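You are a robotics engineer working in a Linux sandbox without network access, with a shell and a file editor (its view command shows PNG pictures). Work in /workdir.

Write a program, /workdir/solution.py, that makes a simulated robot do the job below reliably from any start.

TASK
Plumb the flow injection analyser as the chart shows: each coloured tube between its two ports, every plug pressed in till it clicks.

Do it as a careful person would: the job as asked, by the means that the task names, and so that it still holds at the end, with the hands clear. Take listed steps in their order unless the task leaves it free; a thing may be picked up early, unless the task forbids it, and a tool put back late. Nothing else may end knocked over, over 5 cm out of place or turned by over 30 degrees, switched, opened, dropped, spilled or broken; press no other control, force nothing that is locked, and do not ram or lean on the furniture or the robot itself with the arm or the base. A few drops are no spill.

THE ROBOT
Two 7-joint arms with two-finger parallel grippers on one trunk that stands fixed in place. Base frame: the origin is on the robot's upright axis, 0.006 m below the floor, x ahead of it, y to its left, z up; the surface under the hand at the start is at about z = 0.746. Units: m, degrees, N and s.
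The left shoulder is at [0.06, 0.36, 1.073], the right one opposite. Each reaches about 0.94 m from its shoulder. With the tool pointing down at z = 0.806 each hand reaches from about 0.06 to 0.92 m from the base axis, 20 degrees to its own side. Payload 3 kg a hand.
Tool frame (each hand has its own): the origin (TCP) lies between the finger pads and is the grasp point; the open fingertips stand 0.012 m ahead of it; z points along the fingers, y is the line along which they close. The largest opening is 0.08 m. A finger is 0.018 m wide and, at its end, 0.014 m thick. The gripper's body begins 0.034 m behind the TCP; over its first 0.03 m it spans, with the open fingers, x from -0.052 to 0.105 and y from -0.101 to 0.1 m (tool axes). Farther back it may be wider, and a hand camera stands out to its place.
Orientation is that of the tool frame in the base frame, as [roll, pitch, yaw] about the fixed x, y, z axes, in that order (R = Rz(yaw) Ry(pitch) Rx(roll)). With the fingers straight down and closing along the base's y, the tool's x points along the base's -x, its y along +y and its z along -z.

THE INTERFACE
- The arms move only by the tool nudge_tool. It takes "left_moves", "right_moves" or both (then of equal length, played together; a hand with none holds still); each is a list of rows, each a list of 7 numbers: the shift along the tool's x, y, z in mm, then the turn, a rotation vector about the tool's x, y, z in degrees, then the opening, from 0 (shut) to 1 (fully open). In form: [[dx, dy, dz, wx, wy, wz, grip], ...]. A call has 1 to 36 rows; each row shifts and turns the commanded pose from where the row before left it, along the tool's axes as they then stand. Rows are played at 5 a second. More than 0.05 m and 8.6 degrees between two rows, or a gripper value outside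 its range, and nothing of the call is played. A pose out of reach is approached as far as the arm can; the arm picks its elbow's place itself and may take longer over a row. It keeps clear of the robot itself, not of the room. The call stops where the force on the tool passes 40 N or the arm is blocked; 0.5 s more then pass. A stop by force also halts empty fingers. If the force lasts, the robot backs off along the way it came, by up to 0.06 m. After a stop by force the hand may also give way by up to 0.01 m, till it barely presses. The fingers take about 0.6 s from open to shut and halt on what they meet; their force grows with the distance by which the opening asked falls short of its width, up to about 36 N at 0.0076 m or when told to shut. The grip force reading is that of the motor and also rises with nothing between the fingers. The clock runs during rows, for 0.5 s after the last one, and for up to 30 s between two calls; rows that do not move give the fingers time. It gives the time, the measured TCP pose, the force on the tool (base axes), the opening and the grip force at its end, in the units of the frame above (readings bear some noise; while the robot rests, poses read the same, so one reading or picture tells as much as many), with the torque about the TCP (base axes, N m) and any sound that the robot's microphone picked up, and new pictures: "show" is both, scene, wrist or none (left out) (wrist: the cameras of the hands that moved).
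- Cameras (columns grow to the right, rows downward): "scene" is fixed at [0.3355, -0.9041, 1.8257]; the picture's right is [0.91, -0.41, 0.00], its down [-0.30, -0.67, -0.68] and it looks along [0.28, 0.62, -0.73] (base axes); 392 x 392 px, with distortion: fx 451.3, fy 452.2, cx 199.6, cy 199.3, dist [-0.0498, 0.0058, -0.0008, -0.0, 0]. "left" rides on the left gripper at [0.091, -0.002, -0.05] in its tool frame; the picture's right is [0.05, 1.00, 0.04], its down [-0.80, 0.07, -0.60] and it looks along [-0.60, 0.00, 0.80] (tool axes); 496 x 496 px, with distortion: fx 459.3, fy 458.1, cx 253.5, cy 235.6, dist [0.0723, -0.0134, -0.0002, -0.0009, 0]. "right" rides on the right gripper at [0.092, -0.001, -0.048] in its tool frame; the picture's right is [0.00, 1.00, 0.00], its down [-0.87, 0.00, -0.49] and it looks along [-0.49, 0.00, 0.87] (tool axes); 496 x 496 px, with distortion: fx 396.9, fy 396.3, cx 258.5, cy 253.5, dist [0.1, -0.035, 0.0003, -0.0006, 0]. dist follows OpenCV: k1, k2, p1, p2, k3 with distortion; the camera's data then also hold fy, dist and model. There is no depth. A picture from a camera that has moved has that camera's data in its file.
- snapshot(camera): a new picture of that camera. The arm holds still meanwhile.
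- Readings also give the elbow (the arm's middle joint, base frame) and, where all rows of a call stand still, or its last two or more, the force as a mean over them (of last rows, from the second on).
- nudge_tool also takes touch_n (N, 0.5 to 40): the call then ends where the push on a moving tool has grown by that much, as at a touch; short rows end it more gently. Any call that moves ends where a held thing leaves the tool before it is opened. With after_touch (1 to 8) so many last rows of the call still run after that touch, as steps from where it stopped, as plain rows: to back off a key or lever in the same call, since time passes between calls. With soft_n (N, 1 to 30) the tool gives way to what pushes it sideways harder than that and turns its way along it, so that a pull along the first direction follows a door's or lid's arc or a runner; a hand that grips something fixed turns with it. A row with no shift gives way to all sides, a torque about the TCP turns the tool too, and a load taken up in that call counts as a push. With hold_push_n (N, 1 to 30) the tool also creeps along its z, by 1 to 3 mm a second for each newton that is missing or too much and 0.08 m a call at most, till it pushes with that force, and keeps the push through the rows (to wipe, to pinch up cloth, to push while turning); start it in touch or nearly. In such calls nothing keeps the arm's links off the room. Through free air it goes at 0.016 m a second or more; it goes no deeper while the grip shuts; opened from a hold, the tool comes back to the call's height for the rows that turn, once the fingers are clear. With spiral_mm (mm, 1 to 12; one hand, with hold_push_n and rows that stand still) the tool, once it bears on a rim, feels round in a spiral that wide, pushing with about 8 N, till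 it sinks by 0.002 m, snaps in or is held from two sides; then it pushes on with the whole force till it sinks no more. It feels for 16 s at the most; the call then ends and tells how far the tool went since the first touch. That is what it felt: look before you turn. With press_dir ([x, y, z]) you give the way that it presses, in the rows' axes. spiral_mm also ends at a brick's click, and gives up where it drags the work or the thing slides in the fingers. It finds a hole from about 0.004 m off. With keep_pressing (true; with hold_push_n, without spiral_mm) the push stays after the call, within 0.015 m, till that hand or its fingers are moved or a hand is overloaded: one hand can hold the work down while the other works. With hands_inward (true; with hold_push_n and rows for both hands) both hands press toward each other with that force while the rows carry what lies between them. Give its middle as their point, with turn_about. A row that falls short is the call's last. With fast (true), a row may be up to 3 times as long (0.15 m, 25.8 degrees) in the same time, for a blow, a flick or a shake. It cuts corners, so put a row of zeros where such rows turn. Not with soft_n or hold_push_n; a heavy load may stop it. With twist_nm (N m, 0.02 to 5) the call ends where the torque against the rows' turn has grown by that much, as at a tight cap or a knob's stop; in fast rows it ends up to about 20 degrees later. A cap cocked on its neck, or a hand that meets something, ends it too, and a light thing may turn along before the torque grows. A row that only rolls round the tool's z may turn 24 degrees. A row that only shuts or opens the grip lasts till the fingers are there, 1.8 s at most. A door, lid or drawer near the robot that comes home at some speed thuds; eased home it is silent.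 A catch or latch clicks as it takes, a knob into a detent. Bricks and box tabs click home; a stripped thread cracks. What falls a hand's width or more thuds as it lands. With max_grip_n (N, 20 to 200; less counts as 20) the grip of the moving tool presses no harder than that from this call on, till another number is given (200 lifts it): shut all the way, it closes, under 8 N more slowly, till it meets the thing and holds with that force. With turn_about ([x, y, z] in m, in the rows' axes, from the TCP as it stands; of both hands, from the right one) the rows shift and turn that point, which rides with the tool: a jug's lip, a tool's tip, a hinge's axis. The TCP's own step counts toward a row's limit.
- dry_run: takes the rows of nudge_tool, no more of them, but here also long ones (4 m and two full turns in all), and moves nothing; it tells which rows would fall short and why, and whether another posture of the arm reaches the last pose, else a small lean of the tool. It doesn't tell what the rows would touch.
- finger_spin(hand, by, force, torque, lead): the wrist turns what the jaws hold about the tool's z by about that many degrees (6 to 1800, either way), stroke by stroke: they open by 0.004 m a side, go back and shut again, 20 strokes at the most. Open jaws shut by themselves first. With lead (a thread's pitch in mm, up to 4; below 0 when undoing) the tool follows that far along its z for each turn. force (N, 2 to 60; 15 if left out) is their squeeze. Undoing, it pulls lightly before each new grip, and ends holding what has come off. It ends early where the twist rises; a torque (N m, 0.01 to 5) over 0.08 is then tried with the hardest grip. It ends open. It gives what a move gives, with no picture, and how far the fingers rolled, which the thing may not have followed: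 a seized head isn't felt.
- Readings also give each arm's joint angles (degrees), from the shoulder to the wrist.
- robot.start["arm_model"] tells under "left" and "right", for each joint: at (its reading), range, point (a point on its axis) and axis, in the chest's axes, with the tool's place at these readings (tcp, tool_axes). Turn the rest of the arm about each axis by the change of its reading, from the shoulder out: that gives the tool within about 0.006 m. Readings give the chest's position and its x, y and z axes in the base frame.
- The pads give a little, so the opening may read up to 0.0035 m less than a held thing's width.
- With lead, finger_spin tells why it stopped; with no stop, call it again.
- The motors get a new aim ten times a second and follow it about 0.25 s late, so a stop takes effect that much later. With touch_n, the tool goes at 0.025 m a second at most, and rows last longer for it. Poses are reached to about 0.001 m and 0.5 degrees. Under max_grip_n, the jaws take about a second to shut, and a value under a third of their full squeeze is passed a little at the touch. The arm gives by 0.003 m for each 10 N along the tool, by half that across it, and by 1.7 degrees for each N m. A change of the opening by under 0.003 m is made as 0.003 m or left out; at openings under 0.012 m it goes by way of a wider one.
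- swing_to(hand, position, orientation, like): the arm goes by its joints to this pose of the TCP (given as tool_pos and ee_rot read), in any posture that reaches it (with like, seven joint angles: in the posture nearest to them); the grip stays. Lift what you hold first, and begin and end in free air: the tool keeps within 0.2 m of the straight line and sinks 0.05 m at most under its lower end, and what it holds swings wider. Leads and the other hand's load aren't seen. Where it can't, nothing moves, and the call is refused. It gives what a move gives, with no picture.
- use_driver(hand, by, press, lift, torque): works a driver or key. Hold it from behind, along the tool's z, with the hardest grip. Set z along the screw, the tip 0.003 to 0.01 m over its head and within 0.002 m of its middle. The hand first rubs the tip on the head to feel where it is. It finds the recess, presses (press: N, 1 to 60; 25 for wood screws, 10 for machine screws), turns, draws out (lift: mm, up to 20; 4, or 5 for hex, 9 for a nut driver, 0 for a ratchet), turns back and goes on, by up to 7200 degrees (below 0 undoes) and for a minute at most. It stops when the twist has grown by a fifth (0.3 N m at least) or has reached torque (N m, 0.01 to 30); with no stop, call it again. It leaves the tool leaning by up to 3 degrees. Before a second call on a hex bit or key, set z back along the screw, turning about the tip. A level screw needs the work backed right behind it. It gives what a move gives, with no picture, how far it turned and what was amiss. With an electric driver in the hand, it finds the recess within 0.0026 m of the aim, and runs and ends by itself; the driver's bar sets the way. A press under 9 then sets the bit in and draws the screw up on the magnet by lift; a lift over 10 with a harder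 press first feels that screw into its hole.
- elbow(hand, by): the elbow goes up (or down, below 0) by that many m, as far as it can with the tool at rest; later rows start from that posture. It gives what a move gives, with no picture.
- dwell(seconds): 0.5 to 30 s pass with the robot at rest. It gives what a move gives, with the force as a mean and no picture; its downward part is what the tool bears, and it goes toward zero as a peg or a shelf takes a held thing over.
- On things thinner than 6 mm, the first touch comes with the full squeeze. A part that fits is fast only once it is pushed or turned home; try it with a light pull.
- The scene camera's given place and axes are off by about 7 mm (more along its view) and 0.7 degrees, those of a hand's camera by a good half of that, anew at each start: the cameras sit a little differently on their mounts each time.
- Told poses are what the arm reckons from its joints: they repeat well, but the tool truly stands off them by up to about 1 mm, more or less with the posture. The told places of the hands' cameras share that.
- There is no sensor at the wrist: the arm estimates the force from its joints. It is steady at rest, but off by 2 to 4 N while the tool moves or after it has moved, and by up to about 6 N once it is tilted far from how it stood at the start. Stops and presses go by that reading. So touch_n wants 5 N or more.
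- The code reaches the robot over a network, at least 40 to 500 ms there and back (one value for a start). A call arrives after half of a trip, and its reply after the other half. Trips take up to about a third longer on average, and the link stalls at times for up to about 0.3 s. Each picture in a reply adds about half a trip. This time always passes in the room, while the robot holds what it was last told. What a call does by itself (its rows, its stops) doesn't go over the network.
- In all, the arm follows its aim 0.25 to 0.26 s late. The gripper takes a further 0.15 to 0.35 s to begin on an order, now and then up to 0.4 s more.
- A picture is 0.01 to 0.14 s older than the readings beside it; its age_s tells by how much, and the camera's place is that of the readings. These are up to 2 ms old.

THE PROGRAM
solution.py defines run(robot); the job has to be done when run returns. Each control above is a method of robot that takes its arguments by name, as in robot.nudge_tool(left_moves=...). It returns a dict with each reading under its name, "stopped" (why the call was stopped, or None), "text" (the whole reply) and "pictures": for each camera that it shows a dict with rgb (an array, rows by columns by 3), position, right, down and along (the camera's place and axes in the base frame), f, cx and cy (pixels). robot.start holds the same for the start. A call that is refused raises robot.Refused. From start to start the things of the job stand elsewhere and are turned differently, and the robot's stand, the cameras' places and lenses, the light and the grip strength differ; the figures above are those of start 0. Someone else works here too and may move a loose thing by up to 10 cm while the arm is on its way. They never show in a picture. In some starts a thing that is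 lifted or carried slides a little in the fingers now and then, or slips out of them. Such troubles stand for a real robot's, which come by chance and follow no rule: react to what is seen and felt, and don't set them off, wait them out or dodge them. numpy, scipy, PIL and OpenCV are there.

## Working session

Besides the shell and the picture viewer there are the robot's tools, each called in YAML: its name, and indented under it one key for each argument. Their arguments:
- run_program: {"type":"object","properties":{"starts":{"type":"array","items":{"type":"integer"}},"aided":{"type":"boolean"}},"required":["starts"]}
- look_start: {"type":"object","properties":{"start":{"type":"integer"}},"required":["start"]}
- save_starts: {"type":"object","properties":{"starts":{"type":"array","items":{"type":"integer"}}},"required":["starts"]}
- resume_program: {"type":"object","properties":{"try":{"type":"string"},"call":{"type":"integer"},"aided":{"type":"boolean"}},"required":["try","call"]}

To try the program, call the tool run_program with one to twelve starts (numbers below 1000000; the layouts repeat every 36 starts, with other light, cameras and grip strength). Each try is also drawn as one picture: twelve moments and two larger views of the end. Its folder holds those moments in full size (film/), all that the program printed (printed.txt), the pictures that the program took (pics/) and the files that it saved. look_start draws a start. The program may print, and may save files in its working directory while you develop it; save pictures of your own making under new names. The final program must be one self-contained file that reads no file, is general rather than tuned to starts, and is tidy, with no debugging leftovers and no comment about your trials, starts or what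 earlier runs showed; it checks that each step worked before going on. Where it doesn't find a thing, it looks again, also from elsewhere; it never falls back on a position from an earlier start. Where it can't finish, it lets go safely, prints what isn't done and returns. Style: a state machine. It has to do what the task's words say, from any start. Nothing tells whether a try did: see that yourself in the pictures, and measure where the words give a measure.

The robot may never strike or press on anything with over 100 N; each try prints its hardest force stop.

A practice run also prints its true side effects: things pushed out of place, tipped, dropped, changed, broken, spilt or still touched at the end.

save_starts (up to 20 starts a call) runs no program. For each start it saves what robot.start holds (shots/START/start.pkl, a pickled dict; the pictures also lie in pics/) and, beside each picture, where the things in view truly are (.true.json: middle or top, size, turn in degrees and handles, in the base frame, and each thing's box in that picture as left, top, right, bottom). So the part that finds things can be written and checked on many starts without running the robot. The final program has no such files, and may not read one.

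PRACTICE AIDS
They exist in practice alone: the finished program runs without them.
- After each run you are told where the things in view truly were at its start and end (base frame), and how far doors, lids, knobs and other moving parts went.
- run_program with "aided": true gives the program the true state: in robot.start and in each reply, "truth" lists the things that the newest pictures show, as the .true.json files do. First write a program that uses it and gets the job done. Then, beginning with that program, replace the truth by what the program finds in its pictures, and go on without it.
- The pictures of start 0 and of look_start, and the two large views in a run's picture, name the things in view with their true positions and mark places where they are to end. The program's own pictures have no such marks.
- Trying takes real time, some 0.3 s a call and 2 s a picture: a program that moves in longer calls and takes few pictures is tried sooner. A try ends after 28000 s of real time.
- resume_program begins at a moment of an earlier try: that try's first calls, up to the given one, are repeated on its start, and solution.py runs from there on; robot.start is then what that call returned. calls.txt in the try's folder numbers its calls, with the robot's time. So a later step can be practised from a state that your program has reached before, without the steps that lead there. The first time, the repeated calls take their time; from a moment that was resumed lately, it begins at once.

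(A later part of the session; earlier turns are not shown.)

```bash
cd /workdir && cat src/c_*.py src/d_*.py
```

```text
# ---------------------------------------------------------------- colours and the chart

# Hue, how far the hue may stray, and saturation, under white light.
TINTS = {
    "red": (1, 12, 0.7),
    "orange": (21, 12, 0.78),
    "yellow": (45, 13, 0.8),
    "green": (139, 40, 0.6),
    "blue": (228, 20, 0.68),
    "purple": (263, 22, 0.58),
}
COLOURS = (*TINTS, "black")


def chroma(rgb):
    """Colour without brightness, as a complex number: mixes of two colours lie on a line."""
    return rgb @ np.exp(2j * np.pi * np.arange(3) / 3) / (rgb.sum(-1) + 0.03)


class Palette:
    """How one camera shows the tubes' colours; learnt from the panel and the table."""

    def __init__(self, views, panel):
        top = panel.pose.out(level_grid((-0.07, 0.07), (-0.15, 0.15), 0.0, 0.003))
        table = level_grid((0.3, 0.85), (-0.55, 0.55), panel.table, 0.01)
        white, ground = (np.concatenate([view.sample(grid)[view.shows(grid)] for view in views])
                         for grid in (top, table))
        self.white = np.percentile(white, 60, axis=0)
        self.ground = chroma(np.median(ground[ground.mean(1) < 0.75 * self.white.mean()], 0) / self.white)

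    def likeness(self, rgb, colour, level):
        """0 to 1 for each pixel; black is judged against the brightness `level`."""
        rgb = np.asarray(rgb, np.float32)
        away = chroma(rgb / self.white) - self.ground
        if colour == "black":
            dark = np.clip((0.95 - rgb.mean(-1) / level) / 0.35, 0, 1)
            return (dark * np.clip((0.16 - np.abs(away)) / 0.05, 0, 1)).astype(np.float32)
        hue, stray, saturation = TINTS[colour]
        pure = cv2.cvtColor(np.float32([[[hue, saturation, 0.7]]]), cv2.COLOR_HSV2RGB)[0, 0]
        share = away / (chroma(pure) - self.ground)
        same_hue = 1 / (1 + (np.degrees(np.angle(share)) / stray) ** 6)
        return (np.clip((np.abs(share) - 0.15) / 0.5, 0, 1) * same_hue).astype(np.float32)


CHART_PITCH = np.array([0.066, 0.08])
CHART_HALF = np.array([0.16, 0.217, 0.004])
CHART_SLOPE, CHART_MIDDLE = 60.0, 0.137


def chart_pose(middle, yaw):
    """The chart's frame: like the panel's, but raised by the chart's slope."""
    return Pose(np.array(middle, float), turn(UP, yaw) @ turn(EY, -CHART_SLOPE))


def read_chart(view, palette, panel):
    """Gives each colour's two ports and the chart's pose and half size; None if this view won't do."""
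    step = 0.002
    plane = chart_pose([0.97, 0.0, panel.table + CHART_MIDDLE], 0.0)
    grid = level_grid((-0.2, 0.2), (-0.45, 0.45), 0.0, step)
    shade = view.sample(plane.out(grid)).min(-1)
    disc = np.tanh((np.hypot(*np.mgrid[-9:10, -9:10]) * step - 0.0115) / step).astype(np.float32)
    score = cv2.matchTemplate(np.pad(shade, 9, mode="edge"), disc, cv2.TM_CCOEFF_NORMED)
    dots = np.array([grid[i, j] for i, j in peaks(score * view.shows(plane.out(grid), 5), 0.6, 15)])
    pattern = fit_pattern(dots, CHART_PITCH, 0.03)
    if pattern is None:
        return None
    miss, index = cKDTree(dots).query([pattern.port(port) for port in PORTS])
    dots = plane.out(dots[index])
    around = level_grid((-0.003, 0.004), (-0.003, 0.004), 0.0, 0.003).reshape(-1, 3) @ plane.R.T
    inks = view.sample(dots[:, None] + around).mean(1) / palette.white
    hue, saturation, value = cv2.cvtColor(np.float32([inks]), cv2.COLOR_RGB2HSV)[0].T
    unlike = [np.abs(wrap(hue - tint[0])) + 90 * (saturation * value < 0.15) for tint in TINTS.values()]
    unlike = np.repeat([*unlike, 200 * saturation * value], 2, axis=0)
    slots, chosen = linear_sum_assignment(unlike)
    if miss.max() > 0.025 or unlike[slots, chosen].max() > 25:
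        return None
    links = {colour: (PORTS[chosen[2 * i]], PORTS[chosen[2 * i + 1]]) for i, colour in enumerate(COLOURS)}
    pattern = Panel([0, 0, 0, 0, *CHART_PITCH])
    printed = np.array([pattern.port(port) for port in PORTS])

    def standing(x):
        return chart_pose([x[0], x[1], panel.table + CHART_MIDDLE * x[3]], x[2])

    x = least_squares(lambda x: (view.project(standing(x).out(printed * x[3])) - view.project(dots)).ravel(),
                      [*plane.p[:2], 0.0, 1.0]).x
    return links, standing(x), CHART_HALF * x[3]


# ---------------------------------------------------------------- plugs

# A plug's frame sits in the middle of its body, with z toward the tip.
BODY_RADIUS, BODY_HALF = 0.00675, 0.011
TIP_RADIUS, TIP_LENGTH = 0.0021, 0.009

Fit = namedtuple("Fit", "plug score scores")
SURE = 0.42  # the score from which a fit is believed
LYING, NEARBY, SWUNG = (0.0005, 0.0015, 0.0015, 3, 8), (0.003, 0.003, 0.003, 15, 15), (0.005, 0.005, 0.004, 8, 8)
WORK_AREA = np.array([(0.2, -0.75), (0.97, 0.75)])


def outline_marks():
    """Marks on a plug's outline: place along it, radius, angle round it, and which end (0: a side)."""
    tip = BODY_HALF + TIP_LENGTH
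    marks = [(t, BODY_RADIUS, a, 0) for t in np.linspace(-0.85, 0.85, 8) * BODY_HALF for a in (0, 180)]
    marks += [(end * (BODY_HALF - 0.0001), BODY_RADIUS - 0.0002, a, end)
              for end in (-1, 1) for a in (20, 36, 50, 63, 117, 130, 144, 160)]
    marks += [(tip - t, TIP_RADIUS, a, 0) for t in (0.0015, 0.003, 0.006) for a in (0, 180)]
    marks += [(tip - 0.0002, TIP_RADIUS - 0.0004, a, 1) for a in (35, 70, 90, 110, 145)]
    return np.array(marks).T


MARKS = outline_marks()
ON_TIP = MARKS[1] <= TIP_RADIUS


class Witness:
    """Judges by one view how well a plug of one colour fits at given poses."""

    def __init__(self, view, palette, colour, scale):
        self.view, self.scale, self.black = view, scale, colour == "black"
        self.rgb = rgb = cv2.GaussianBlur(view.rgb.astype(np.float32), (0, 0), 0.7)
        like = palette.likeness(rgb, colour, np.median(rgb))
        self.image = np.dstack([like, np.log(rgb + 12.0)])

    def blobs(self, distance):
        """A picture that is bright where there is a patch of the colour as thick as a plug this far away."""
        size = BODY_RADIUS * self.view.focal[0] / distance
        like = self.image[..., 0]
        return cv2.GaussianBlur(like, (0, 0), 0.7 * size) - cv2.GaussianBlur(like, (0, 0), 2.2 * size)

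    def outline(self, middles, axes):
        """For each pose, the marks' places and their outward directions across the line of sight."""
        along, radius, angle, end = MARKS[:, :, None]
        axes = axes[:, None]
        cores = middles[:, None] + axes * along * self.scale
        sight = unit(cores - self.view.eye.p)
        facing = (sight * axes).sum(-1, keepdims=True)
        side, away, ahead = unit(np.cross(axes, sight)), unit(sight - facing * axes), unit(axes - facing * sight)
        cos, sin = np.cos(np.radians(angle)), np.sin(np.radians(angle)) * end
        places = cores + radius * self.scale * (cos * side - sin * np.sign(facing) * away)
        return places, unit(cos * (np.abs(facing) + 0.05) * side + sin * ahead)

    def weights(self, middle, axis):
        """Which marks can be judged: those in the picture and not behind a hand."""
        places, outward = (part[0] for part in self.outline(middle[None], axis[None]))
        eye = self.view.eye.p
        seen = self.view.shows(places, 3.0)
        for body in self.view.bodies:
            seen &= ~body.hides(eye, places - 0.001 * outward)
            if self.black:
                seen &= ON_TIP | ~body.hides(eye, eye + 1.5 * (places + 0.001 * outward - eye), PADS)
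        return seen.astype(float)

    def judge(self, middles, axes, blur):
        """For each pose and mark, how much the picture changes across the outline as it should."""
        places, outward = self.outline(middles, axes)
        blur = max(blur, 1.3 * norm(middles[0] - self.view.eye.p) / self.view.focal[0])
        step = outward * np.where(ON_TIP, min(blur, 0.0016), blur)[:, None]
        inner, outer = (self.view.sample(places + way * step, self.image) for way in (-1, 1))
        change = outer[..., 1:] - inner[..., 1:]
        contrast = change.mean(-1)
        body = inner[..., 0] - outer[..., 0]
        tip = (1 - inner[..., 0]) * np.maximum(np.tanh(np.abs(contrast) / 0.35), outer[..., 0])
        if self.black:
            edge = np.maximum(contrast, -0.5 * contrast) + 2 * norm(change - contrast[..., None])
            body = np.tanh(edge / 0.35) * (0.3 + 0.7 * inner[..., 0])
            light = inner[..., 1:].mean(-1)
            paler = np.clip((light - light[:, ~ON_TIP].mean(1, keepdims=True) - 0.15) / 0.45, 0, 1)
            tip = paler * np.tanh(np.abs(contrast) / 0.25) * 1.3 - 0.3
        return np.where(ON_TIP, tip, body)

    def pixels(self, plug):
        return self.view.project(self.outline(plug.p[None], plug.R[None, :, 2])[0][0])

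    def edges(self, plug, reach):
        """For each mark, the picture's edge within `reach` pixels: its place, its normal and its weight."""
        places, outward = (part[0] for part in self.outline(plug.p[None], plug.R[None, :, 2]))
        pixels = self.view.project(places)
        normals = unit(self.view.project(places + 0.0005 * outward) - pixels)
        offsets = np.arange(-60, 61) / 10
        lines = np.clip(pixels[:, None] + offsets[:, None] * normals[:, None], -10, 2000).astype(np.float32)
        profiles = cv2.remap(self.rgb, lines[..., 0], lines[..., 1], cv2.INTER_CUBIC, borderMode=cv2.BORDER_REPLICATE)
        slopes = norm(ndimage.gaussian_filter1d(profiles, 3, axis=1, order=1)) * 10
        crests = slopes * (slopes == ndimage.maximum_filter1d(slopes, 9, axis=1))
        crests = crests / (crests + 8) * np.exp(-(offsets / reach) ** 2)
        weights = crests.max(1) * self.weights(plug.p, plug.R[:, 2])
        return pixels + offsets[crests.argmax(1), None] * normals, normals, weights


def fit_plug(witnesses, guess, spread, seeds=1):
    """The plug's pose that suits the views best, searched round a guess.

    `spread` tells how unsure the guess is: along its x, y and z, and in its lean toward x and y.
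    Where the views disagree a little, as the arms do, the first one is trusted.
    """
    rng = np.random.default_rng(0)
    spread = np.array([*spread[:3], *np.radians(spread[3:]), 0.0007])
    grain = np.array([1, 1, 1, 1 / BODY_HALF, 1 / BODY_HALF, 1]) / spread
    sights = [guess.p - witness.view.eye.p for witness in witnesses]
    slacks = unit(np.cross(sights[0], sights))

    def poses(u):
        by = np.atleast_2d(u) * spread
        return guess.out(by[:, :3]), unit(np.column_stack([by[:, 3:5], np.ones(len(by))])) @ guess.R.T, by[:, 5:]

    def judge(u, about, blur):
        (middle,), (axis,), _ = poses(about)
        middles, axes, loose = poses(u)
        weights = [witness.weights(middle, axis) for witness in witnesses]
        sums = np.array([witness.judge(middles + loose * slack, axes, blur) @ weight
                         for witness, slack, weight in zip(witnesses, slacks, weights)])
        counts = np.sum(weights, axis=1)
        doubt = (0.004 * u * u + np.maximum(np.abs(u) - 3.5, 0) ** 2).sum(-1)
        return sums.sum(0) / max(counts.sum(), 15.0) - doubt, sums / np.maximum(counts, 10.0)[:, None]

    def refine(mean):
        cover = np.diag(np.minimum(0.003 * grain, 1.0) ** 2)
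        for blur in np.geomspace(0.003, 0.0001, 16):
            u = rng.multivariate_normal(mean, cover, 160)
            best = u[np.argsort(judge(u, mean, blur)[0])[-20:]]
            cover = 0.3 * cover + 0.8 * (best - mean).T @ (best - mean) / len(best)
            mean = best.mean(0)
        (score,), scores = judge(mean, mean, 0.0008)
        (middle,), (axis,), _ = poses(mean)
        return Fit(Pose(middle, frame(axis, guess.R[:, 0])), float(score), scores[:, 0])

    starts = [np.zeros(6)]
    if seeds > 1:
        u = rng.normal(size=(1500 * seeds, 6)) * [1, 1, 1, 0.6, 0.6, 0]
        u = u[np.argsort(-judge(u, starts[0], 0.004)[0])]
        while len(starts) < seeds and len(u):
            starts.append(u[0])
            u = u[norm((u - u[0]) / grain) > 0.01]
    return max(map(refine, starts), key=lambda fit: fit.score)


def sharpen(witnesses, plug, slack):
    """Sets a roughly fitted plug on the pictures' edges; the later views may be off by about `slack`."""
    def posed(x):
        return Pose(plug.out(0.002 * x[:3]), frame(plug.R @ [0.1 * x[3], 0.1 * x[4], 1.0], plug.R[:, 0]))

    def misses(x):
        out = [x]
        for later, witness, (pixels, normals, weights) in zip(range(len(edges)), witnesses, edges):
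            seen = witness.pixels(posed(x).shifted(slack * x[5:8] * bool(later)))
            out.append((((seen - pixels) * normals).sum(1) + 0.2 * x[8 + later]) * weights / 0.4)
        return np.concatenate(out)

    x = np.zeros(8 + len(witnesses))
    for reach in (4.0, 2.5, 1.5):
        edges = [witness.edges(posed(x), reach) for witness in witnesses]
        x = least_squares(misses, x, loss="cauchy", f_scale=reach / 1.5, max_nfev=20).x
    return posed(x)


def locate(witnesses, guess, spreads, slack):
    """Fits a plug closely round a guess; if that fits badly, farther round it."""
    fit = fit_plug(witnesses, guess, spreads[0])
    if fit.score < 0.6:
        fit = max(fit, fit_plug(witnesses, guess, spreads[1], 4), key=lambda other: other.score + 0.08 * (other is fit))
    return fit._replace(plug=sharpen(witnesses, fit.plug, slack))


def find_lying(witness, panel, screens, decoys):
    """The plugs of the witness's colour that lie on the table or on the panel, the surest first.

    Places behind the screens and near the decoys are passed over.
    """
    view, scale = witness.view, witness.scale
    spots = peaks(witness.blobs(view.eye.p[2] - panel.table), 0.18, 11)
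    if not len(spots):
        return []
    low, high = (view.onto(spots[:, ::-1], z + BODY_RADIUS * scale) for z in (panel.table, panel.z))
    places = np.where(panel.covers(high)[:, None], high, low)
    usable = np.all((places[:, :2] > WORK_AREA[0]) & (places[:, :2] < WORK_AREA[1]), axis=1)
    usable &= cdist(places, np.reshape(decoys, (-1, 3))).min(1, initial=1.0) > 0.05
    for body in (*view.bodies, *screens):
        usable &= ~body.hides(view.eye.p, places)
    shifts = level_grid((-0.008, 0.009), (-0.008, 0.009), 0.0, 0.002).reshape(-1, 3)
    shifts, axes = map(np.array, zip(*itertools.product(shifts, map(heading, range(0, 360, 12)))))
    guesses = []
    for place in places[usable]:
        scores = witness.judge(place + shifts, axes, 0.002).mean(1)
        guesses.append((scores.max(), place + shifts[scores.argmax()], axes[scores.argmax()]))
    found = []
    for _, place, axis in sorted(guesses, key=lambda guess: -guess[0])[:5]:
        fit = max((fit_plug([witness], Pose(place, frame(way * axis, UP)), LYING) for way in (1, -1)),
                  key=lambda fit: fit.score + 0.005 * len(trace_tube(witness, fit.plug, 0.05)))
        tube = len(trace_tube(witness, fit.plug, 0.1))
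        if fit.score > SURE and tube > 1 and all(norm(fit.plug.p - known.plug.p) > 0.01 for known in found):
            found.append(fit._replace(score=fit.score + 0.015 * tube))
    found.sort(key=lambda fit: -fit.score)
    return [fit for fit in found if norm(fit.plug.p - found[0].plug.p) < 0.23 and fit.score > found[0].score - 0.3][:2]


def find_hanging(witnesses, holder):
    """The plug, lying any way, that these views show in the air under the holder's fingers; or None."""
    rng = np.random.default_rng(0)
    layers = [level_grid((-0.12, 0.12), (-0.12, 0.12), z, 0.004) for z in np.arange(-0.24, -0.03, 0.004)]
    grid = holder + np.array(layers)
    flat = grid.reshape(len(grid), -1, 3)
    likely = np.min([witness.view.sample(flat, witness.blobs(norm(holder - 0.16 * UP - witness.view.eye.p)))
                     * witness.view.shows(flat) for witness in witnesses], axis=0).reshape(grid.shape[:3])
    guesses = []
    for spot in sorted(map(tuple, peaks(likely, 0.1, 5)), key=lambda spot: -likely[spot])[:20]:
        places, axes = grid[spot] + 0.003 * rng.normal(size=(2500, 3)), unit(rng.normal(size=(2500, 3)) - 0.5 * UP)
        scores = sum(witness.judge(places, axes, 0.0025).mean(1) for witness in witnesses)
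        guesses.append((scores.max(), places[scores.argmax()], axes[scores.argmax()]))
    fits = [fit_plug(witnesses, Pose(place, frame(way * axis, EX)), NEARBY)
            for _, place, axis in sorted(guesses, key=lambda guess: -guess[0])[:4] for way in (1, -1)]
    return max((fit for fit in fits if fit.score > SURE), key=lambda fit: fit.score - 3 * fit.plug.p[2], default=None)


def trace_tube(witness, plug, length):
    """Poses along the lying tube from this plug on, 5 mm apart, as far as it shows."""
    place, way = plug.backed(BODY_HALF + 0.006).p, bearing(-plug.R[:, 2])
    lowest = plug.p[2] - BODY_RADIUS + 0.0018
    ahead = np.array([0.003, 0.006, 0.009, 0.012])[:, None]
    poses = []
    while 0.005 * len(poses) < length:
        ways = way + np.arange(-36, 37, 3)
        lines = place + ahead * np.array([heading(way) for way in ways])[:, None]
        seen = witness.view.sample(lines, witness.image)[..., 0].mean(1)
        seen -= seen.min()
        if seen.max() < 0.1 or not witness.view.shows(lines).all():
            break
        way = np.average(ways, weights=seen ** 4)
        place = place + 0.005 * heading(way) - UP * min(0.0007, place[2] - lowest)
        poses.append(Pose(place, frame(-heading(way), UP)))
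    return poses
```

```bash
cd /workdir && cat src/e_*.py src/f_*.py src/g_*.py
```

```text
# ---------------------------------------------------------------- arms

UPRIGHT_ELBOW = 8.0  # the third joint's angle in the posture that all plans assume


class Chain:
    """One arm's kinematics, to foresee which poses it reaches and how it stands there."""

    def __init__(self, model, chest, side, camera):
        self.side, self.camera = side, camera
        self.home = np.radians(model["at"])
        self.low, self.high = np.radians(model["range"]).T
        self.points = chest.out(model["point"])
        self.axes = unit(np.array(model["axis"]) @ chest.R.T)
        self.cross = np.array([np.cross(np.eye(3), axis) for axis in self.axes])
        self.tool = Pose(chest.out(model["tcp"]), frame(*np.array(model["tool_axes"])[::-2] @ chest.R.T))

    def forward(self, joints):
        """The tool's pose, and a point and the direction of each joint's axis."""
        by = (joints - self.home)[:, None, None]
        turns = np.eye(3) + np.sin(by) * self.cross + (1 - np.cos(by)) * self.cross @ self.cross
        R, shift = np.eye(3), np.zeros(3)
        points, axes = np.empty((7, 3)), np.empty((7, 3))
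        for i in range(7):
            points[i], axes[i] = R @ self.points[i] + shift, R @ self.axes[i]
            R = R @ turns[i]
            shift = points[i] - R @ self.points[i]
        return Pose(R @ self.tool.p + shift, R @ self.tool.R), points, axes

    def solve(self, pose, joints, tidy=False):
        """The nearest joints for this pose, as the robot picks them; None if it is out of reach."""
        for done in range(20):
            tool, points, axes = self.forward(joints)
            spin = pose.R @ tool.R.T
            miss = np.concatenate([pose.p - tool.p, 0.15 * (spin - spin.T)[[2, 0, 1], [1, 2, 0]]])
            if done and norm(miss) < 0.001:
                return joints if np.trace(spin) > 2 else None
            J = np.vstack([np.cross(axes, tool.p - points).T, 0.3 * axes.T])
            inverse = J.T @ np.linalg.inv(J @ J.T + 1e-4 * np.eye(6))
            drift = (0.5 + tidy) * (np.clip(joints, self.low + 0.15, self.high - 0.15) - joints)
            drift[2] += tidy * (np.radians(UPRIGHT_ELBOW) - joints[2])
            step = inverse @ miss + (drift - inverse @ J @ drift) * (done < 1)
            joints = np.clip(joints + step / max(1.0, np.abs(step).max() / 0.4), self.low, self.high)
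        return None

    def reach(self, pose):
        """The joints for this pose with the elbow upright, or None."""
        joints = self.home
        for stop in self.way(self.tool, pose, (0.25, 0.5, 0.7, 0.9, 1.0, 1.0)):
            if joints is not None:
                joints = self.solve(stop, joints, tidy=True)
        return joints

    def ease(self, joints):
        """Degrees left to the nearest limit; a stretched or swung elbow and a straight wrist count too."""
        room = np.degrees(np.minimum(joints - self.low, self.high - joints)).min()
        swing, elbow, wrist = np.degrees(joints[[2, 3, 5]])
        return float(min(room, 60.0 - abs(swing), elbow - 36.0, max(wrist, 0.0) + 6.0))

    def yaw(self, pose):
        """The yaw that is left once the tool is swung upright, within the wrist's range."""
        z = pose.R[:, 2]
        upright = turn(np.cross(z, -UP), angle_between(z, -UP)) @ pose.R
        middle = bearing(pose.backed(0.15).p - self.points[0]) - self.side * 45.0
        return middle + wrap(bearing(-upright[:, 0]) - middle)

    def way(self, a, b, parts):
        """Poses at these parts of the way from a to b; the wrist goes round the way that it can."""
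        parts = np.reshape(parts, (-1, 1))
        z = unit(a.R[:, 2] + (b.R[:, 2] - a.R[:, 2]) * parts)
        yaws = self.yaw(a) * (1 - parts) + self.yaw(b) * parts
        swings = Rotation.from_rotvec(unit(np.cross(-UP, z)) * np.arccos(np.clip(-z[:, 2:], -1, 1)))
        axes = (swings * Rotation.from_rotvec(UP * yaws, degrees=True)).as_matrix() @ fingers_down(0)
        return list(map(Pose, a.p + (b.p - a.p) * parts, axes))


# ---------------------------------------------------------------- solids

FAR_APART = 0.03


def box_edges(low, high, step=0.009):
    """Points along the twelve edges of a box."""
    points = []
    for axis in range(3):
        count = int((high[axis] - low[axis]) / step) + 2
        lines = [np.linspace(low[i], high[i], count if i == axis else 2) for i in range(3)]
        points += itertools.product(*lines)
    return np.array(points)


class Body:
    """A solid made of boxes (low and high corners in its own frame) and of balls (place, radius)."""

    def __init__(self, pose, boxes=(), balls=(), edges=()):
        self.pose = pose
        self.boxes = np.array(boxes, float).reshape(-1, 2, 3)
        self.balls = np.array(balls, float).reshape(-1, 4)
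        edges = pose.out(np.reshape(edges, (-1, 3)))
        self.hull = np.vstack([np.column_stack([edges, np.zeros(len(edges))]), self.balls])
        places, radii = self.hull[:, :3], self.hull[:, 3:]
        self.low, self.high = (places - radii).min(0, initial=9.0), (places + radii).max(0, initial=-9.0)

    @classmethod
    def block(cls, pose, low, high):
        return cls(pose, [(low, high)], edges=box_edges(low, high, 0.015))

    def clearance(self, balls):
        """How far the nearest of these balls stays from this body, up to FAR_APART."""
        reach = balls[:, 3:] + FAR_APART
        balls = balls[np.all((balls[:, :3] + reach > self.low) & (balls[:, :3] - reach < self.high), axis=1)]
        gaps = cdist(balls[:, :3], self.balls[:, :3]) - self.balls[:, 3]
        local = self.pose.into(balls[:, :3])[:, None]
        beyond = np.maximum(self.boxes[:, 0] - local, local - self.boxes[:, 1])
        gaps = np.hstack([gaps, norm(np.maximum(beyond, 0)) + np.minimum(beyond.max(-1), 0)])
        return float((gaps - balls[:, 3:]).min(initial=FAR_APART))

    def gap(self, other):
        if max(*(self.low - other.high), *(other.low - self.high)) > FAR_APART:
            return FAR_APART
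        return min(self.clearance(other.hull), other.clearance(self.hull))

    def hides(self, eye, points, which=slice(None)):
        """Whether one of the boxes lies between the eye and each point."""
        eye = self.pose.into(eye)
        rays = (self.pose.into(points) - eye)[:, None, None]
        hits = (self.boxes[which] - eye) / np.where(np.abs(rays) < 1e-9, 1e-9, rays)
        enters, leaves = hits.min(2).max(-1), hits.max(2).min(-1)
        return np.any((enters < leaves) & (enters > 0.1) & (enters < 1.0), axis=1)


PADS = slice(0, 2)
FULL_OPENING, FINGERTIP = 0.08, 0.012


@functools.lru_cache(None)
def hand_shape(opening_mm, camera_mm, fingers):
    """The hand's boxes in the tool frame, and points along their edges."""
    pad = opening_mm / 2 + 0.6
    boxes = np.array([
        [(-9, pad, -9), (9, pad + 14, 12)], [(-9, -pad - 14, -9), (9, -pad, 12)],
        [(-10, pad + 4, -19), (10, pad + 21, -9)], [(-10, -pad - 21, -19), (10, -pad - 4, -9)],
        [(-10, pad + 4, -34), (10, pad + 26, -19)], [(-10, -pad - 26, -34), (10, -pad - 4, -19)],
        [(-24, -105, -100), (24, 105, -34)],  # palm
        [(-55, -19, -90), (-24, 19, -47)],  # cable box
        np.add(camera_mm, [(-21, -21, -44), (22, 21, 3)]),  # camera
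        [(20, -9, -103), (80, 9, -64)],  # its bracket
        [(-32, -100, -162), (32, 100, -113)],  # grip on the wrist
    ])[0 if fingers else 6:] / 1000
    return boxes, np.vstack([box_edges(*box) for box in boxes])


def arm_body(chain, joints, tool, opening, fingers=True):
    """The hand at this pose, with its wrist and arm as strings of balls."""
    _, at, axes = chain.forward(joints)
    aside = -axes[5]
    strings = [
        (tool.backed(0.125).p, tool.backed(0.24).p, 0.05, 5),
        (at[6], at[5], 0.064, 3),
        (at[5], at[5] + 0.075 * aside, 0.064, 3),
        (at[5] + 0.085 * aside, at[5] + 0.5 * (at[3] - at[5]) + 0.03 * aside, 0.055, 5),
        (at[5] + 0.5 * (at[3] - at[5]), at[3], 0.085, 4),
        (at[3], at[0], 0.12, 4),
    ]
    balls = [(*place, radius) for a, b, radius, count in strings for place in np.linspace(a, b, count)]
    boxes, edges = hand_shape(round(1000 * opening), tuple(1000 * chain.camera.p), fingers)
    return Body(tool, boxes, balls, edges)


# ---------------------------------------------------------------- the robot


class Setback(Exception):
    """A step did not go as planned; the state machine takes stock and goes on."""


FAST, STEADY, SLOW, CREEP = 0.04, 0.018, 0.008, 0.001  # metres a row
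SHUT, AJAR, WIDE = 0.0, 0.021, 0.03  # openings round a plug
TURN_A_ROW, ROWS_A_CALL = 8.0, 36
DRIFT = np.radians(12)  # how far a joint may stray from the planned posture

# Where the hands are, and how their arms stand there.
Stance = namedtuple("Stance", "poses joints")


class Rig:
    """The robot's readings and moves. Every move is first checked against the room and the other arm."""

    def __init__(self, robot):
        self.robot = robot
        self.reply = start = robot.start
        chest = Pose(np.array(start["chest position"]), np.array(start["chest axes"]).T)
        self.fixes = {hand: np.zeros(6) for hand in HANDS}
        self.chains = {}
        for hand in HANDS:
            camera = self.pose(hand).inverse().then(View(start["pictures"][hand], hand, self.fixes[hand]).eye)
            self.chains[hand] = Chain(start["arm_model"][hand], chest, SIDE[hand], camera)
        self.asked = {hand: min(self.width(hand), FULL_OPENING) for hand in HANDS}
        self.floor, self.room = TABLE_GUESS, {}
        self.clicks = self.pops = 0
        self.chance, self.whim = np.random.default_rng(0), 0.0

    # ------------------------------------------------------------ readings

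    def call(self, control, **arguments):
        try:
            self.reply = getattr(self.robot, control)(**arguments)
        except self.robot.Refused as refusal:
            raise Setback(f"refused: {refusal}") from refusal
        sounds = [line for line in self.reply["text"].splitlines() if line.startswith("heard")]
        self.clicks += any("snap" in line or "click" in line for line in sounds)
        self.pops += any("pop" in line for line in sounds)
        return self.reply["stopped"]

    def pose(self, hand):
        axes = Rotation.from_euler("xyz", self.reply[f"{hand}_ee_rot"], degrees=True).as_matrix()
        return Pose(np.array(self.reply[f"{hand}_tool_pos"], float), axes)

    def joints(self, hand):
        return np.radians(self.reply[f"{hand}_joint angles"])

    def stance(self):
        return Stance(*({hand: reading(hand) for hand in HANDS} for reading in (self.pose, self.joints)))

    def width(self, hand):
        return float(self.reply[f"{hand}_width"])

    def force(self, hand):
        return np.array(self.reply[f"{hand}_ft_force"], float)

    def look(self, hand):
        bodies = [arm_body(self.chains[each], self.joints(each), self.pose(each), self.width(each)) for each in HANDS]
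        return View(self.robot.snapshot(camera=hand)["pictures"][hand], hand, self.fixes[hand], bodies)

    def aimed(self, hand, target, yaw, lean, distance):
        """The tool's pose from which its camera looks at the target, leaning this far from plumb."""
        camera = self.chains[hand].camera
        R = fingers_down(yaw, lean - angle_between(camera.R[:, 2], UP))
        return Pose(np.asarray(target) - R @ (camera.p + distance * camera.R[:, 2]), R)

    # ------------------------------------------------------------ foresight

    def body(self, hand, pose, joints):
        return arm_body(self.chains[hand], joints, pose, max(self.width(hand), self.asked[hand]))

    def gaps(self, bodies, moving):
        """The gaps between the arms, and from the moving ones to the table and each thing in the room."""
        gaps = [bodies["left"].gap(bodies["right"])] if len(bodies) == 2 else []
        for hand in moving:
            gaps.append(bodies[hand].low[2] - self.floor + 0.004)
            gaps += [bodies[hand].gap(thing) for thing in self.room.values()]
        return np.array(gaps)

    def strain(self, poses, opening=AJAR, fingers=True):
        """How awkward it is to hold one hand or both at these poses; infinite if it can't be done."""
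        cost, bodies = 0.0, {}
        for hand, pose in poses.items():
            chain = self.chains[hand]
            joints = chain.reach(pose)
            if joints is None or chain.ease(joints) < 5:
                return np.inf
            cost += (max(0.0, 24 - chain.ease(joints)) / 10) ** 2
            bodies[hand] = arm_body(chain, joints, pose, opening, fingers)
        gaps = self.gaps(bodies, poses)
        if gaps.min() < 0.003:
            return np.inf
        gaps[0] -= 0.008 * (len(poses) == 2)
        return cost + float(np.sum((np.maximum(0.011 - gaps, 0) / 0.008) ** 2))

    def cheapest(self, options, strain):
        """The (cost, option) with the least sum of its own cost and its strain; (inf, None) if none works.

        After a setback some whim is added to the costs, so that a step is not tried twice in the same way.
        """
        best = (np.inf, None)
        options = [(cost + self.whim * self.chance.random(), option) for cost, option in options]
        for cost, option in sorted(options, key=lambda pair: pair[0]):
            if cost >= best[0] - 0.2:
                break
            best = min(best, (cost + strain(option), option), key=lambda pair: pair[0])
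        return best

    def paths(self, poses, goals, pace):
        """Each moving hand's pose at every row on the straight way to its goal."""
        rows = 1.0
        for hand, goal in goals.items():
            way = self.chains[hand].way(poses[hand], goal, np.linspace(0, 1, 17))
            turning = 16 * max(norm(a.step_to(b)[3:]) for a, b in zip(way, way[1:]))
            rows = max(rows, norm(goal.p - poses[hand].p) / pace, turning / TURN_A_ROW)
        # Speeding up over four rows, one period of a hanging tube, leaves it without swing.
        speed = np.convolve(np.ones(int(np.ceil(rows))), np.ones(4 if pace > SLOW else 1))
        parts = np.cumsum([0, *speed]) / speed.sum()
        return {hand: self.chains[hand].way(poses[hand], goal, parts) for hand, goal in goals.items()}

    def foresee(self, stance, goals, pace, allowed=None):
        """The stance after a straight move; None unless it keeps its margin, or as much of it as its ends do."""
        paths = self.paths(stance.poses, goals, pace)
        stances = [stance]
        for row in list(zip(*paths.values()))[1:]:
            poses, joints = map(dict, stances[-1])
            for hand, pose in zip(paths, row):
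                solved = self.chains[hand].solve(pose, joints[hand])
                if solved is None or np.abs(solved - joints[hand]).max() > 0.5:
                    return None
                poses[hand], joints[hand] = pose, solved
            if allowed and not allowed(poses):
                return None
            stances.append(Stance(poses, joints))

        def gaps(at):
            return self.gaps({hand: self.body(hand, at.poses[hand], at.joints[hand]) for hand in HANDS}, goals)

        first, last = gaps(stance), gaps(stances[-1])
        least = np.minimum(np.clip(last, 0.0, pace / 2), first) - 0.0015
        return stances[-1] if all(last >= least) and all(all(gaps(at) >= least) for at in stances[1:-1]) else None

    def settled(self, stance):
        """The same poses, with those elbows upright again that have strayed and have room to come back."""
        bodies = {hand: self.body(hand, stance.poses[hand], stance.joints[hand]) for hand in HANDS}
        joints = dict(stance.joints)
        for hand, pose in stance.poses.items():
            upright = self.chains[hand].reach(pose)
            if upright is not None and np.abs(upright - joints[hand]).max() > DRIFT:
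                tidied = {**bodies, hand: self.body(hand, pose, upright)}
                if all(self.gaps(tidied, [hand]) > np.minimum(self.gaps(bodies, [hand]) - 0.002, 0.005)):
                    bodies, joints[hand] = tidied, upright
        return Stance(stance.poses, joints)

    def varied(self, via, ends, size):
        """A random stop near this one: shifted by about `size`, and turned part way to an end or upright."""
        stop, common = {}, self.chance.normal(size=3)
        for hand, pose in via.items():
            chain = self.chains[hand]
            shift = size * (0.6 * common + self.chance.random() * (self.chance.normal(size=3) + SIDE[hand] * EY))
            others = [*(end[hand] for end in ends), Pose(pose.p, fingers_down(chain.yaw(pose)))]
            pose, = chain.way(pose, others[self.chance.integers(3)], min(1.0, 12 * size * self.chance.random()))
            stop[hand] = pose.shifted(shift).at_height(via[hand].p[2] + 0.6 * abs(shift[2]))
        return stop

    def find_way(self, vias, goals, allowed):
        """Stops near these vias through which the hands get to their goals."""
        for least in (0.0, 0.02, 0.04, 0.06, 0.09, 0.12):
            stance, stops = self.stance(), []
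            for via in vias:
                for size in least + np.linspace(0, 0.1, 20):
                    stop = self.varied(via, (stance.poses, goals), size)
                    there = self.foresee(stance, stop, FAST, allowed)
                    there = there and self.settled(there)
                    if there and via is not vias[-1]:
                        stance, stops = there, [*stops, stop]
                        break
                    if there and self.foresee(there, goals, FAST, allowed):
                        return [*stops, stop, goals]
        raise Setback("no clear way")

    # ------------------------------------------------------------ moves

    def play(self, steps, **options):
        """Sends each hand's steps as rows; gives why they were stopped, if they were."""
        moves = {f"{hand}_moves": [[*map(float, step), self.asked[hand] / FULL_OPENING] for step in rows]
                 for hand, rows in steps.items()}
        for first in range(0, max(map(len, moves.values())), ROWS_A_CALL):
            part = {name: rows[first:first + ROWS_A_CALL] for name, rows in moves.items()}
            stopped = self.call("nudge_tool", **part, **options)
            if stopped:
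                return stopped
        return None

    def jaws(self, hand, opening):
        self.asked[hand] = opening
        self.play({hand: [np.zeros(6)]})

    def shift(self, hand, by, pace, **options):
        """A short, straight and unchecked move, for work in contact."""
        count = max(1, round(norm(by) / pace))
        pose = self.pose(hand)
        return self.play({hand: [pose.step_to(pose.shifted(by / count))] * count}, **options)

    def follow(self, goals, pace, **options):
        paths = self.paths(self.stance().poses, goals, pace)
        stopped = self.play({hand: [a.step_to(b) for a, b in zip(path, path[1:])] for hand, path in paths.items()},
                            **options)
        if stopped:
            raise Setback(stopped)
        if any(norm(self.pose(hand).p - goal.p) > 0.015 for hand, goal in goals.items()):
            raise Setback("an arm fell short")

    def settle(self):
        """Brings strayed elbows back, in swings so short that the tools stay in place."""
        for hand, upright in self.settled(self.stance()).joints.items():
            pose, joints = self.pose(hand), self.joints(hand)
            angles = Rotation.from_matrix(pose.R).as_euler("xyz", degrees=True).tolist()
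            swings = int(np.ceil(np.abs(upright - joints).max() / (2 * DRIFT)))
            with contextlib.suppress(Setback):
                for like in np.degrees(np.linspace(joints, upright, swings + 1)[1:]):
                    self.call("swing_to", hand=hand, position=pose.p.tolist(), orientation=angles, like=like.tolist())

    def go(self, *choices, pace=STEADY, **options):
        """Moves straight to the first of these goals, each for one hand or both, to which the way is clear."""
        for goals in choices:
            if self.foresee(self.stance(), goals, pace):
                return self.follow(goals, pace, **options)
        raise Setback("no straight way")

    def move(self, hand, pose, pace=SLOW, **options):
        self.go({hand: pose}, pace=pace, **options)

    def travel(self, goals, height=0.0, vias=None, allowed=None):
        """Takes the hands to their goals by any clear way: near these vias, or else at least this high."""
        if vias is None:
            vias = [{hand: poses[hand].at_height(max(poses[hand].p[2], height)) for hand in goals}
                    for poses in (self.stance().poses, goals)]
        for stop in self.find_way(vias, goals, allowed):
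            if any(np.abs(self.pose(hand).step_to(pose)).max() > 3 for hand, pose in stop.items()):
                self.follow(stop, FAST)
            self.settle()
```

```bash
cd /workdir && cat src/h_*.py src/z_*.py
```

```text
# ---------------------------------------------------------------- the room

BACK_OF_TABLE, BOTTLE_HEIGHT = 0.85, 0.21


def analyser_parts(panel):
    parts = {
        "housing": [(-0.085, -0.18, -0.046), (0.085, 0.18, -0.004)],
        "bar": [(0.085, -0.18, -0.046), (0.145, 0.18, 0.009)],
        "modules": [(0.095, -0.17, 0.0), (0.14, 0.165, 0.036)],
        "pump": [(0.096, 0.12, 0.0), (0.137, 0.161, 0.044)],
    }
    return {name: Body.block(panel.pose, *panel.scale * np.array(box)) for name, box in parts.items()}


def find_standing(view, table, known):
    """A wall in front of the unknown things, such as bottles, that this view shows at the back of the table."""
    grid = level_grid((BACK_OF_TABLE, 1.12), (-0.8, 0.8), table, 0.004)
    broad = np.log(cv2.medianBlur(view.sample(grid).astype(np.uint8), 13) + np.float32(12))
    edges = ndimage.morphological_gradient(broad, (4, 4, 1)).max(-1) > 0.22
    unseen = ~view.shows(grid)
    for body in (*view.bodies, *known):
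        unseen |= body.hides(view.eye.p, grid.reshape(-1, 3)).reshape(unseen.shape)
    edges &= ~ndimage.maximum_filter(unseen, 9)
    patches = ndimage.label(edges)[0]
    edges &= np.bincount(patches.ravel())[patches] > 45
    strips = zip(np.array_split(grid, 80, axis=1), np.array_split(edges, 80, axis=1))
    boxes = [(strip[there].min(0) - [0.012, 0.012, 0], strip[there].max(0) + [0.08, 0.012, BOTTLE_HEIGHT])
             for strip, there in strips if there.any()]
    return Body(Pose(np.zeros(3), np.eye(3)), boxes, edges=boxes)


# ---------------------------------------------------------------- grips and plans

# A grip is the tool's pose in the plug's frame. Its slant tips the tool toward its camera.
Hold = namedtuple("Hold", "kind grip hang")
Seat = namedtuple("Seat", "port yaw slant")
Plan = namedtuple("Plan", "cost fitter helper seats")

SPREAD_APART = 12.0  # the helper's slant over the fitter's, which keeps the two hands apart
TETHER = 0.15  # how far apart a tube's plugs may be carried


def rear_grip(slant):
    """From behind, in line with the plug."""
    back = 0.0045 + 0.006 * abs(np.sin(np.radians(slant)))
    return Pose(-back * UP, turn(EY, -slant)).backed(0.0055)


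def cross_grip(along, slant, depth=0.006):
    """Across the plug, this far toward its tip, with the camera on the tip's side."""
    return Pose(along * UP, turn(EY, -90 - slant)).backed(depth)


def front_grip(slant, scale):
    return cross_grip(BODY_HALF * scale + 0.002 + 0.003 * np.sin(np.radians(slant)), slant, 0.005)


def slant_of(grip):
    """The slant of a grip across the plug."""
    return float(np.degrees(np.arctan2(-grip.R[2, 2], grip.R[2, 0])))


class Planner:
    """Chooses the hands' poses for the steps in which they work together."""

    def __init__(self, rig, panel):
        self.rig, self.panel = rig, panel
        self.clearing = np.array([0.45, 0.0, panel.table + 0.38])  # free air in front of the analyser

    def seated(self, port, yaw):
        """The pose of a plug that is home in this port."""
        return Pose(self.panel.port(port) + UP * BODY_HALF * self.panel.scale, fingers_down(yaw))

    def seat(self, fitter, port, facing, coming=None):
        """The best way to stand over a port, with the tube leaving the hand toward `facing`.

        A turn from the yaw `coming` twists the tube, so it costs too.
        """
        options = []
        for off in range(-90, 91, 15):
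            yaw = self.rig.chains[fitter].yaw(self.seated(port, facing + off))
            cost = (off / 45) ** 2 + (0.0 if coming is None else abs(yaw - coming) / 150)
            options += [(cost + abs(slant) / 6, Seat(port, yaw, slant)) for slant in (0, 8, -8, 14, -14, 20, -20)]
        return self.rig.cheapest(options, lambda seat: self.rig.strain(
            {fitter: self.seated(port, seat.yaw).then(rear_grip(seat.slant))}))

    def blindness(self, fitter, pressing, watching):
        """The cost of a helper's camera that misses the port, or looks along the same line as the fitter's."""
        chains = self.rig.chains
        own, other = pressing.then(chains[fitter].camera), watching.then(chains[OTHER[fitter]].camera)
        port = pressing.p - 0.02 * UP
        in_line = np.cos(np.radians(bearing(own.p - port) - bearing(other.p - port))) ** 6
        seen = other.into([port, port + 0.04 * UP])
        return 1.5 * in_line + 10 * max(0.0, np.abs(seen[:, :2] / seen[:, 2:]).max() - 0.42)

    def meeting(self, fitter, helper_grip, slant, port=None, pressing=None):
        """The best (plug, helper) poses for a handover: in the clearing, or beside the tube's first port.

        With `pressing`, the helper also waits and watches there while the fitter stands at that pose.
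        """
        helper, side = OTHER[fitter], SIDE[fitter]
        options = []
        for off, tilt, roll in itertools.product((0, -20, 20, -40), (58, 48, 68), (20, 0, 35)):
            yaw = side * (90 + off)
            place = self.clearing if port is None else self.panel.port(port) - 0.1 * heading(yaw) + 0.125 * UP
            plug = Pose(place, fingers_down(yaw, -tilt - slant))
            waiting = plug.turned(UP, -side * roll).then(helper_grip)
            cost = abs(off) / 40 + abs(tilt - 58) / 20 + abs(roll - 20) / 40
            options.append((cost + (self.blindness(fitter, pressing, waiting) if pressing else 0.0), (plug, waiting)))

        def strain(option):
            plug, waiting = option
            cost = self.rig.strain({fitter: plug.then(rear_grip(slant)), helper: waiting}, fingers=False)
            if pressing and cost < np.inf:
                cost += max(self.rig.strain({fitter: pressing.shifted(UP * lift), helper: waiting})
                            for lift in (0.01, 0.07, 0.13))
            return cost

        return self.rig.cheapest(options, strain)

    def lookout(self, fitter, pressing):
        """The best pose from which the free helper watches the fitter press."""
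        rig, helper = self.rig, OTHER[fitter]
        options = []
        for off, lean, distance in itertools.product(range(-60, 21, 20), (76, 66, 56), (0.21, 0.25, 0.3, 0.36)):
            pose = rig.aimed(helper, pressing.p + 0.04 * UP, SIDE[fitter] * (90 + off), lean, distance)
            cost = abs(off + 20) / 80 + (76 - lean) / 15 + 15 * (distance - 0.21)
            options.append((cost + self.blindness(fitter, pressing, pose), pose))
        return rig.cheapest(options, lambda pose: max(
            rig.strain({fitter: pressing.shifted([0, -0.012 * SIDE[fitter], lift]), helper: pose})
            for lift in (0.02, 0.11)))

    def link(self, fitter, ports):
        """The best plan for this hand to fit a tube between these ports."""
        best, side = Plan(np.inf, fitter, OTHER[fitter], None), SIDE[fitter]
        for one, two in (ports, ports[::-1]):
            places = np.array([self.panel.port(one), self.panel.port(two)])
            if norm(places[:, :2] - self.rig.chains[fitter].points[0, :2]).max() > 0.86:
                continue
            cost_one, first = self.seat(fitter, one, -75 * side)
            cost_two, second = self.seat(fitter, two, bearing(places[0] - places[1]), 90 * side)
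            if cost_one + cost_two < best.cost:
                grip = front_grip(max(second.slant, 0) + SPREAD_APART, self.panel.scale)
                pressing = self.seated(one, first.yaw).then(rear_grip(first.slant))
                cost = cost_one + cost_two + self.meeting(fitter, grip, second.slant, one, pressing)[0]
                best = min(best, best._replace(cost=cost, seats=(first, second)), key=lambda plan: plan.cost)
        return best




# ======== DEBUG ========
import pickle, time, io, os, traceback, builtins, base64, zlib
np.set_printoptions(precision=4, suppress=True, linewidth=220)
T0 = time.time()
D = dict(calls=0, pics=0, truth=None, job=None, fits=[], steps=0)
def log(*a):
    with open('log.txt', 'a') as f: builtins.print(*a, file=f)
def print(*a):
    D['n'] = D.get('n', 0) + 1; log('!!', *a)
    if 'plumbed' in str(a[0]): builtins.print(*a, f"({D['n'] - 1} setbacks)")
class _P(pickle.Pickler):
    def persistent_id(self, o):
        if isinstance(o, type) and o in (Pose, Panel, Palette, Body, Hold, Seat, Plan, Chain, Fit, View, Witness, Rig, Planner): return o.__name__
        if o is D.get('robot'): return '_robot'
class _U(pickle.Unpickler):
    def persistent_load(self, n): return D['robot'] if n == '_robot' else globals()[n]
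def dump(o, f):
    with open(f, 'wb') as h: _P(h, 4).dump(o)
_call = Rig.call
def call(self, control, **kw):
    r = _call(self, control, **kw); D['calls'] += 1; l = self.reply
    extra = [x[:260] for x in l['text'].split('\n') if not x.startswith(('left_', 'right_', 'chest', 'time')) and 'joints allow' not in x]
    hs = [h for h in HANDS if h + '_moves' in kw or kw.get('hand') == h]
    log(f"#{D['calls']} t={l['time']} [{time.time()-T0:.0f}s] {control} {max([len(kw.get(h+'_moves',[])) for h in HANDS])}", {k: v for k, v in kw.items() if 'moves' not in k} or '', extra or '')
    for h in hs:
        p = self.pose(h); q = self.chains[h].reach(p)
        log(f"     {h[0]} {p.p} yaw {self.chains[h].yaw(p):.0f} tilt {angle_between(p.R[:,2],-UP):.1f} F{l[h+'_ft_force']} w {l[h+'_width']} g {l[h+'_grasp_force']} q{np.round(l[h+'_joint angles']).astype(int).tolist()} dq {None if q is None else int(np.abs(np.degrees(q)-l[h+'_joint angles']).max())}")
    return r
Rig.call = call
def look(self, hand):
    r = self.robot.snapshot(camera=hand); D['calls'] += 1; D['pics'] += 1
    v = View(r["pictures"][hand], hand, self.fixes[hand], [self.body(each) for each in HANDS]); v.n = D['calls']
    v.state = {k: x for k, x in self.reply.items() if k not in ('pictures', 'arm_model', 'truth', 'text')}; v.truth = r.get('truth')
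    b = v.bodies; v.bodies = [Body(x.pose, x.boxes) for x in b]; dump(v, f"v{v.n:04d}.pkl"); v.bodies = b
    log(f"#{D['calls']} look {hand}")
    return v
Rig.look = look
_fit = fit_plug
def fit_plug(ws, guess, spread, seeds=1):
    r = _fit(ws, guess, spread, seeds)
    if spread is not LYING:
        c = D['job'].colour; tr = [t for w in ws for t in (w.view.truth or []) if t['name'].startswith(f'{c} l')]
        t = min(tr, key=lambda t: norm(t['centre'] - r.plug.p), default=None)
        log(f"     fit{len(D['fits'])} v{[w.view.n for w in ws]} {r.score:.2f} {r.scores.round(2)} d={(1000*guess.into(r.plug.p)).round(1)} lean={np.degrees(r.plug.R[:,2]@guess.R[:,:2]).round(1)} at {r.plug.p} tilt {angle_between(r.plug.R[:,2],-UP):.1f}",
            '' if t is None else f"TRUE err {(1000*(r.plug.backed(-.0015).p-t['centre'])).round(1)} tilt {t.get('tilt')}")
        D['fits'].append(dict(views=[(w.view.n, w.view.eye) for w in ws], guess=guess, spread=spread, seeds=seeds, fit=r, colour=c, state=D['state']))
    return r
_anchor = anchor
def anchor(*a):
    r = _anchor(*a); log('     anchor', None if r is None else (1000 * r).round(2)); return r
_play = Rig.play
def play(self, steps, **k):
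    a = {h: (self.pose(h), self.joints(h)) for h in HANDS}; r = _play(self, steps, **k)
    with open('moves.pkl', 'ab') as f: _P(f, 4).dump((D['calls'], a, steps, {h: (self.pose(h), self.joints(h)) for h in HANDS}, r))
    return r
Rig.play = play
_move = Rig.move
def move(self, hand, pose, *a, **k):
    _move(self, hand, pose, *a, **k); log('     off', (1000 * (self.pose(hand).p - pose.p)).round(1), 'tip', (1000 * (self.pose(hand).backed(-.03).p - pose.backed(-.03).p)).round(1))
Rig.move = move
_step = Job.step
def step(self, state):
    D['job'] = self; n = D['state'] = state.__name__
    if n not in ('choose',):
        log(f"== {self.colour} {n} after call {D['calls']} t={self.rig.reply['time']} holds { {h:(x.kind,(1000*x.grip.p).round(1).tolist(),round(slant_of(x.grip))) for h,x in self.holds.items()} } plan {self.plan and (round(self.plan.cost,1),self.plan.fitter,[(s.port,round(s.yaw),s.slant) for s in self.plan.seats])}")
        rep = self.rig.reply; self.rig.reply = {k: x for k, x in rep.items() if k not in ('pictures', 'arm_model', 'truth')}
        dump((self.__dict__, n), f"s{D['calls']:04d}.pkl"); self.rig.reply = rep
        dump(D['fits'], 'fits.pkl')
    if n == 'press': log('     mouth', self.over_port(0.0).p)
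    if STOP(self, n): return None
    return _step(self, state)
Job.step = step
def run(robot):
    D['robot'] = robot
    try:
        if RESUME:
            job = Job.__new__(Job); d, n = _U(io.BytesIO(zlib.decompress(base64.b64decode(RESUME[1])))).load()
            job.__dict__.update(d); job.rig.reply = robot.start; D['calls'] = RESUME[0]; D['job'] = job; D['state'] = 'x'
            state = EXPERIMENT(job) if EXPERIMENT else getattr(job, n)
            while state is not None: state = job.step(state)
        else:
            Job(robot).run()
    except Exception:
        builtins.print(traceback.format_exc()[-900:]); log(traceback.format_exc())
    dump(D['fits'], 'fits.pkl')
    log('END', time.time() - T0)
STOP = lambda job, n: False
RESUME = EXPERIMENT = None
```

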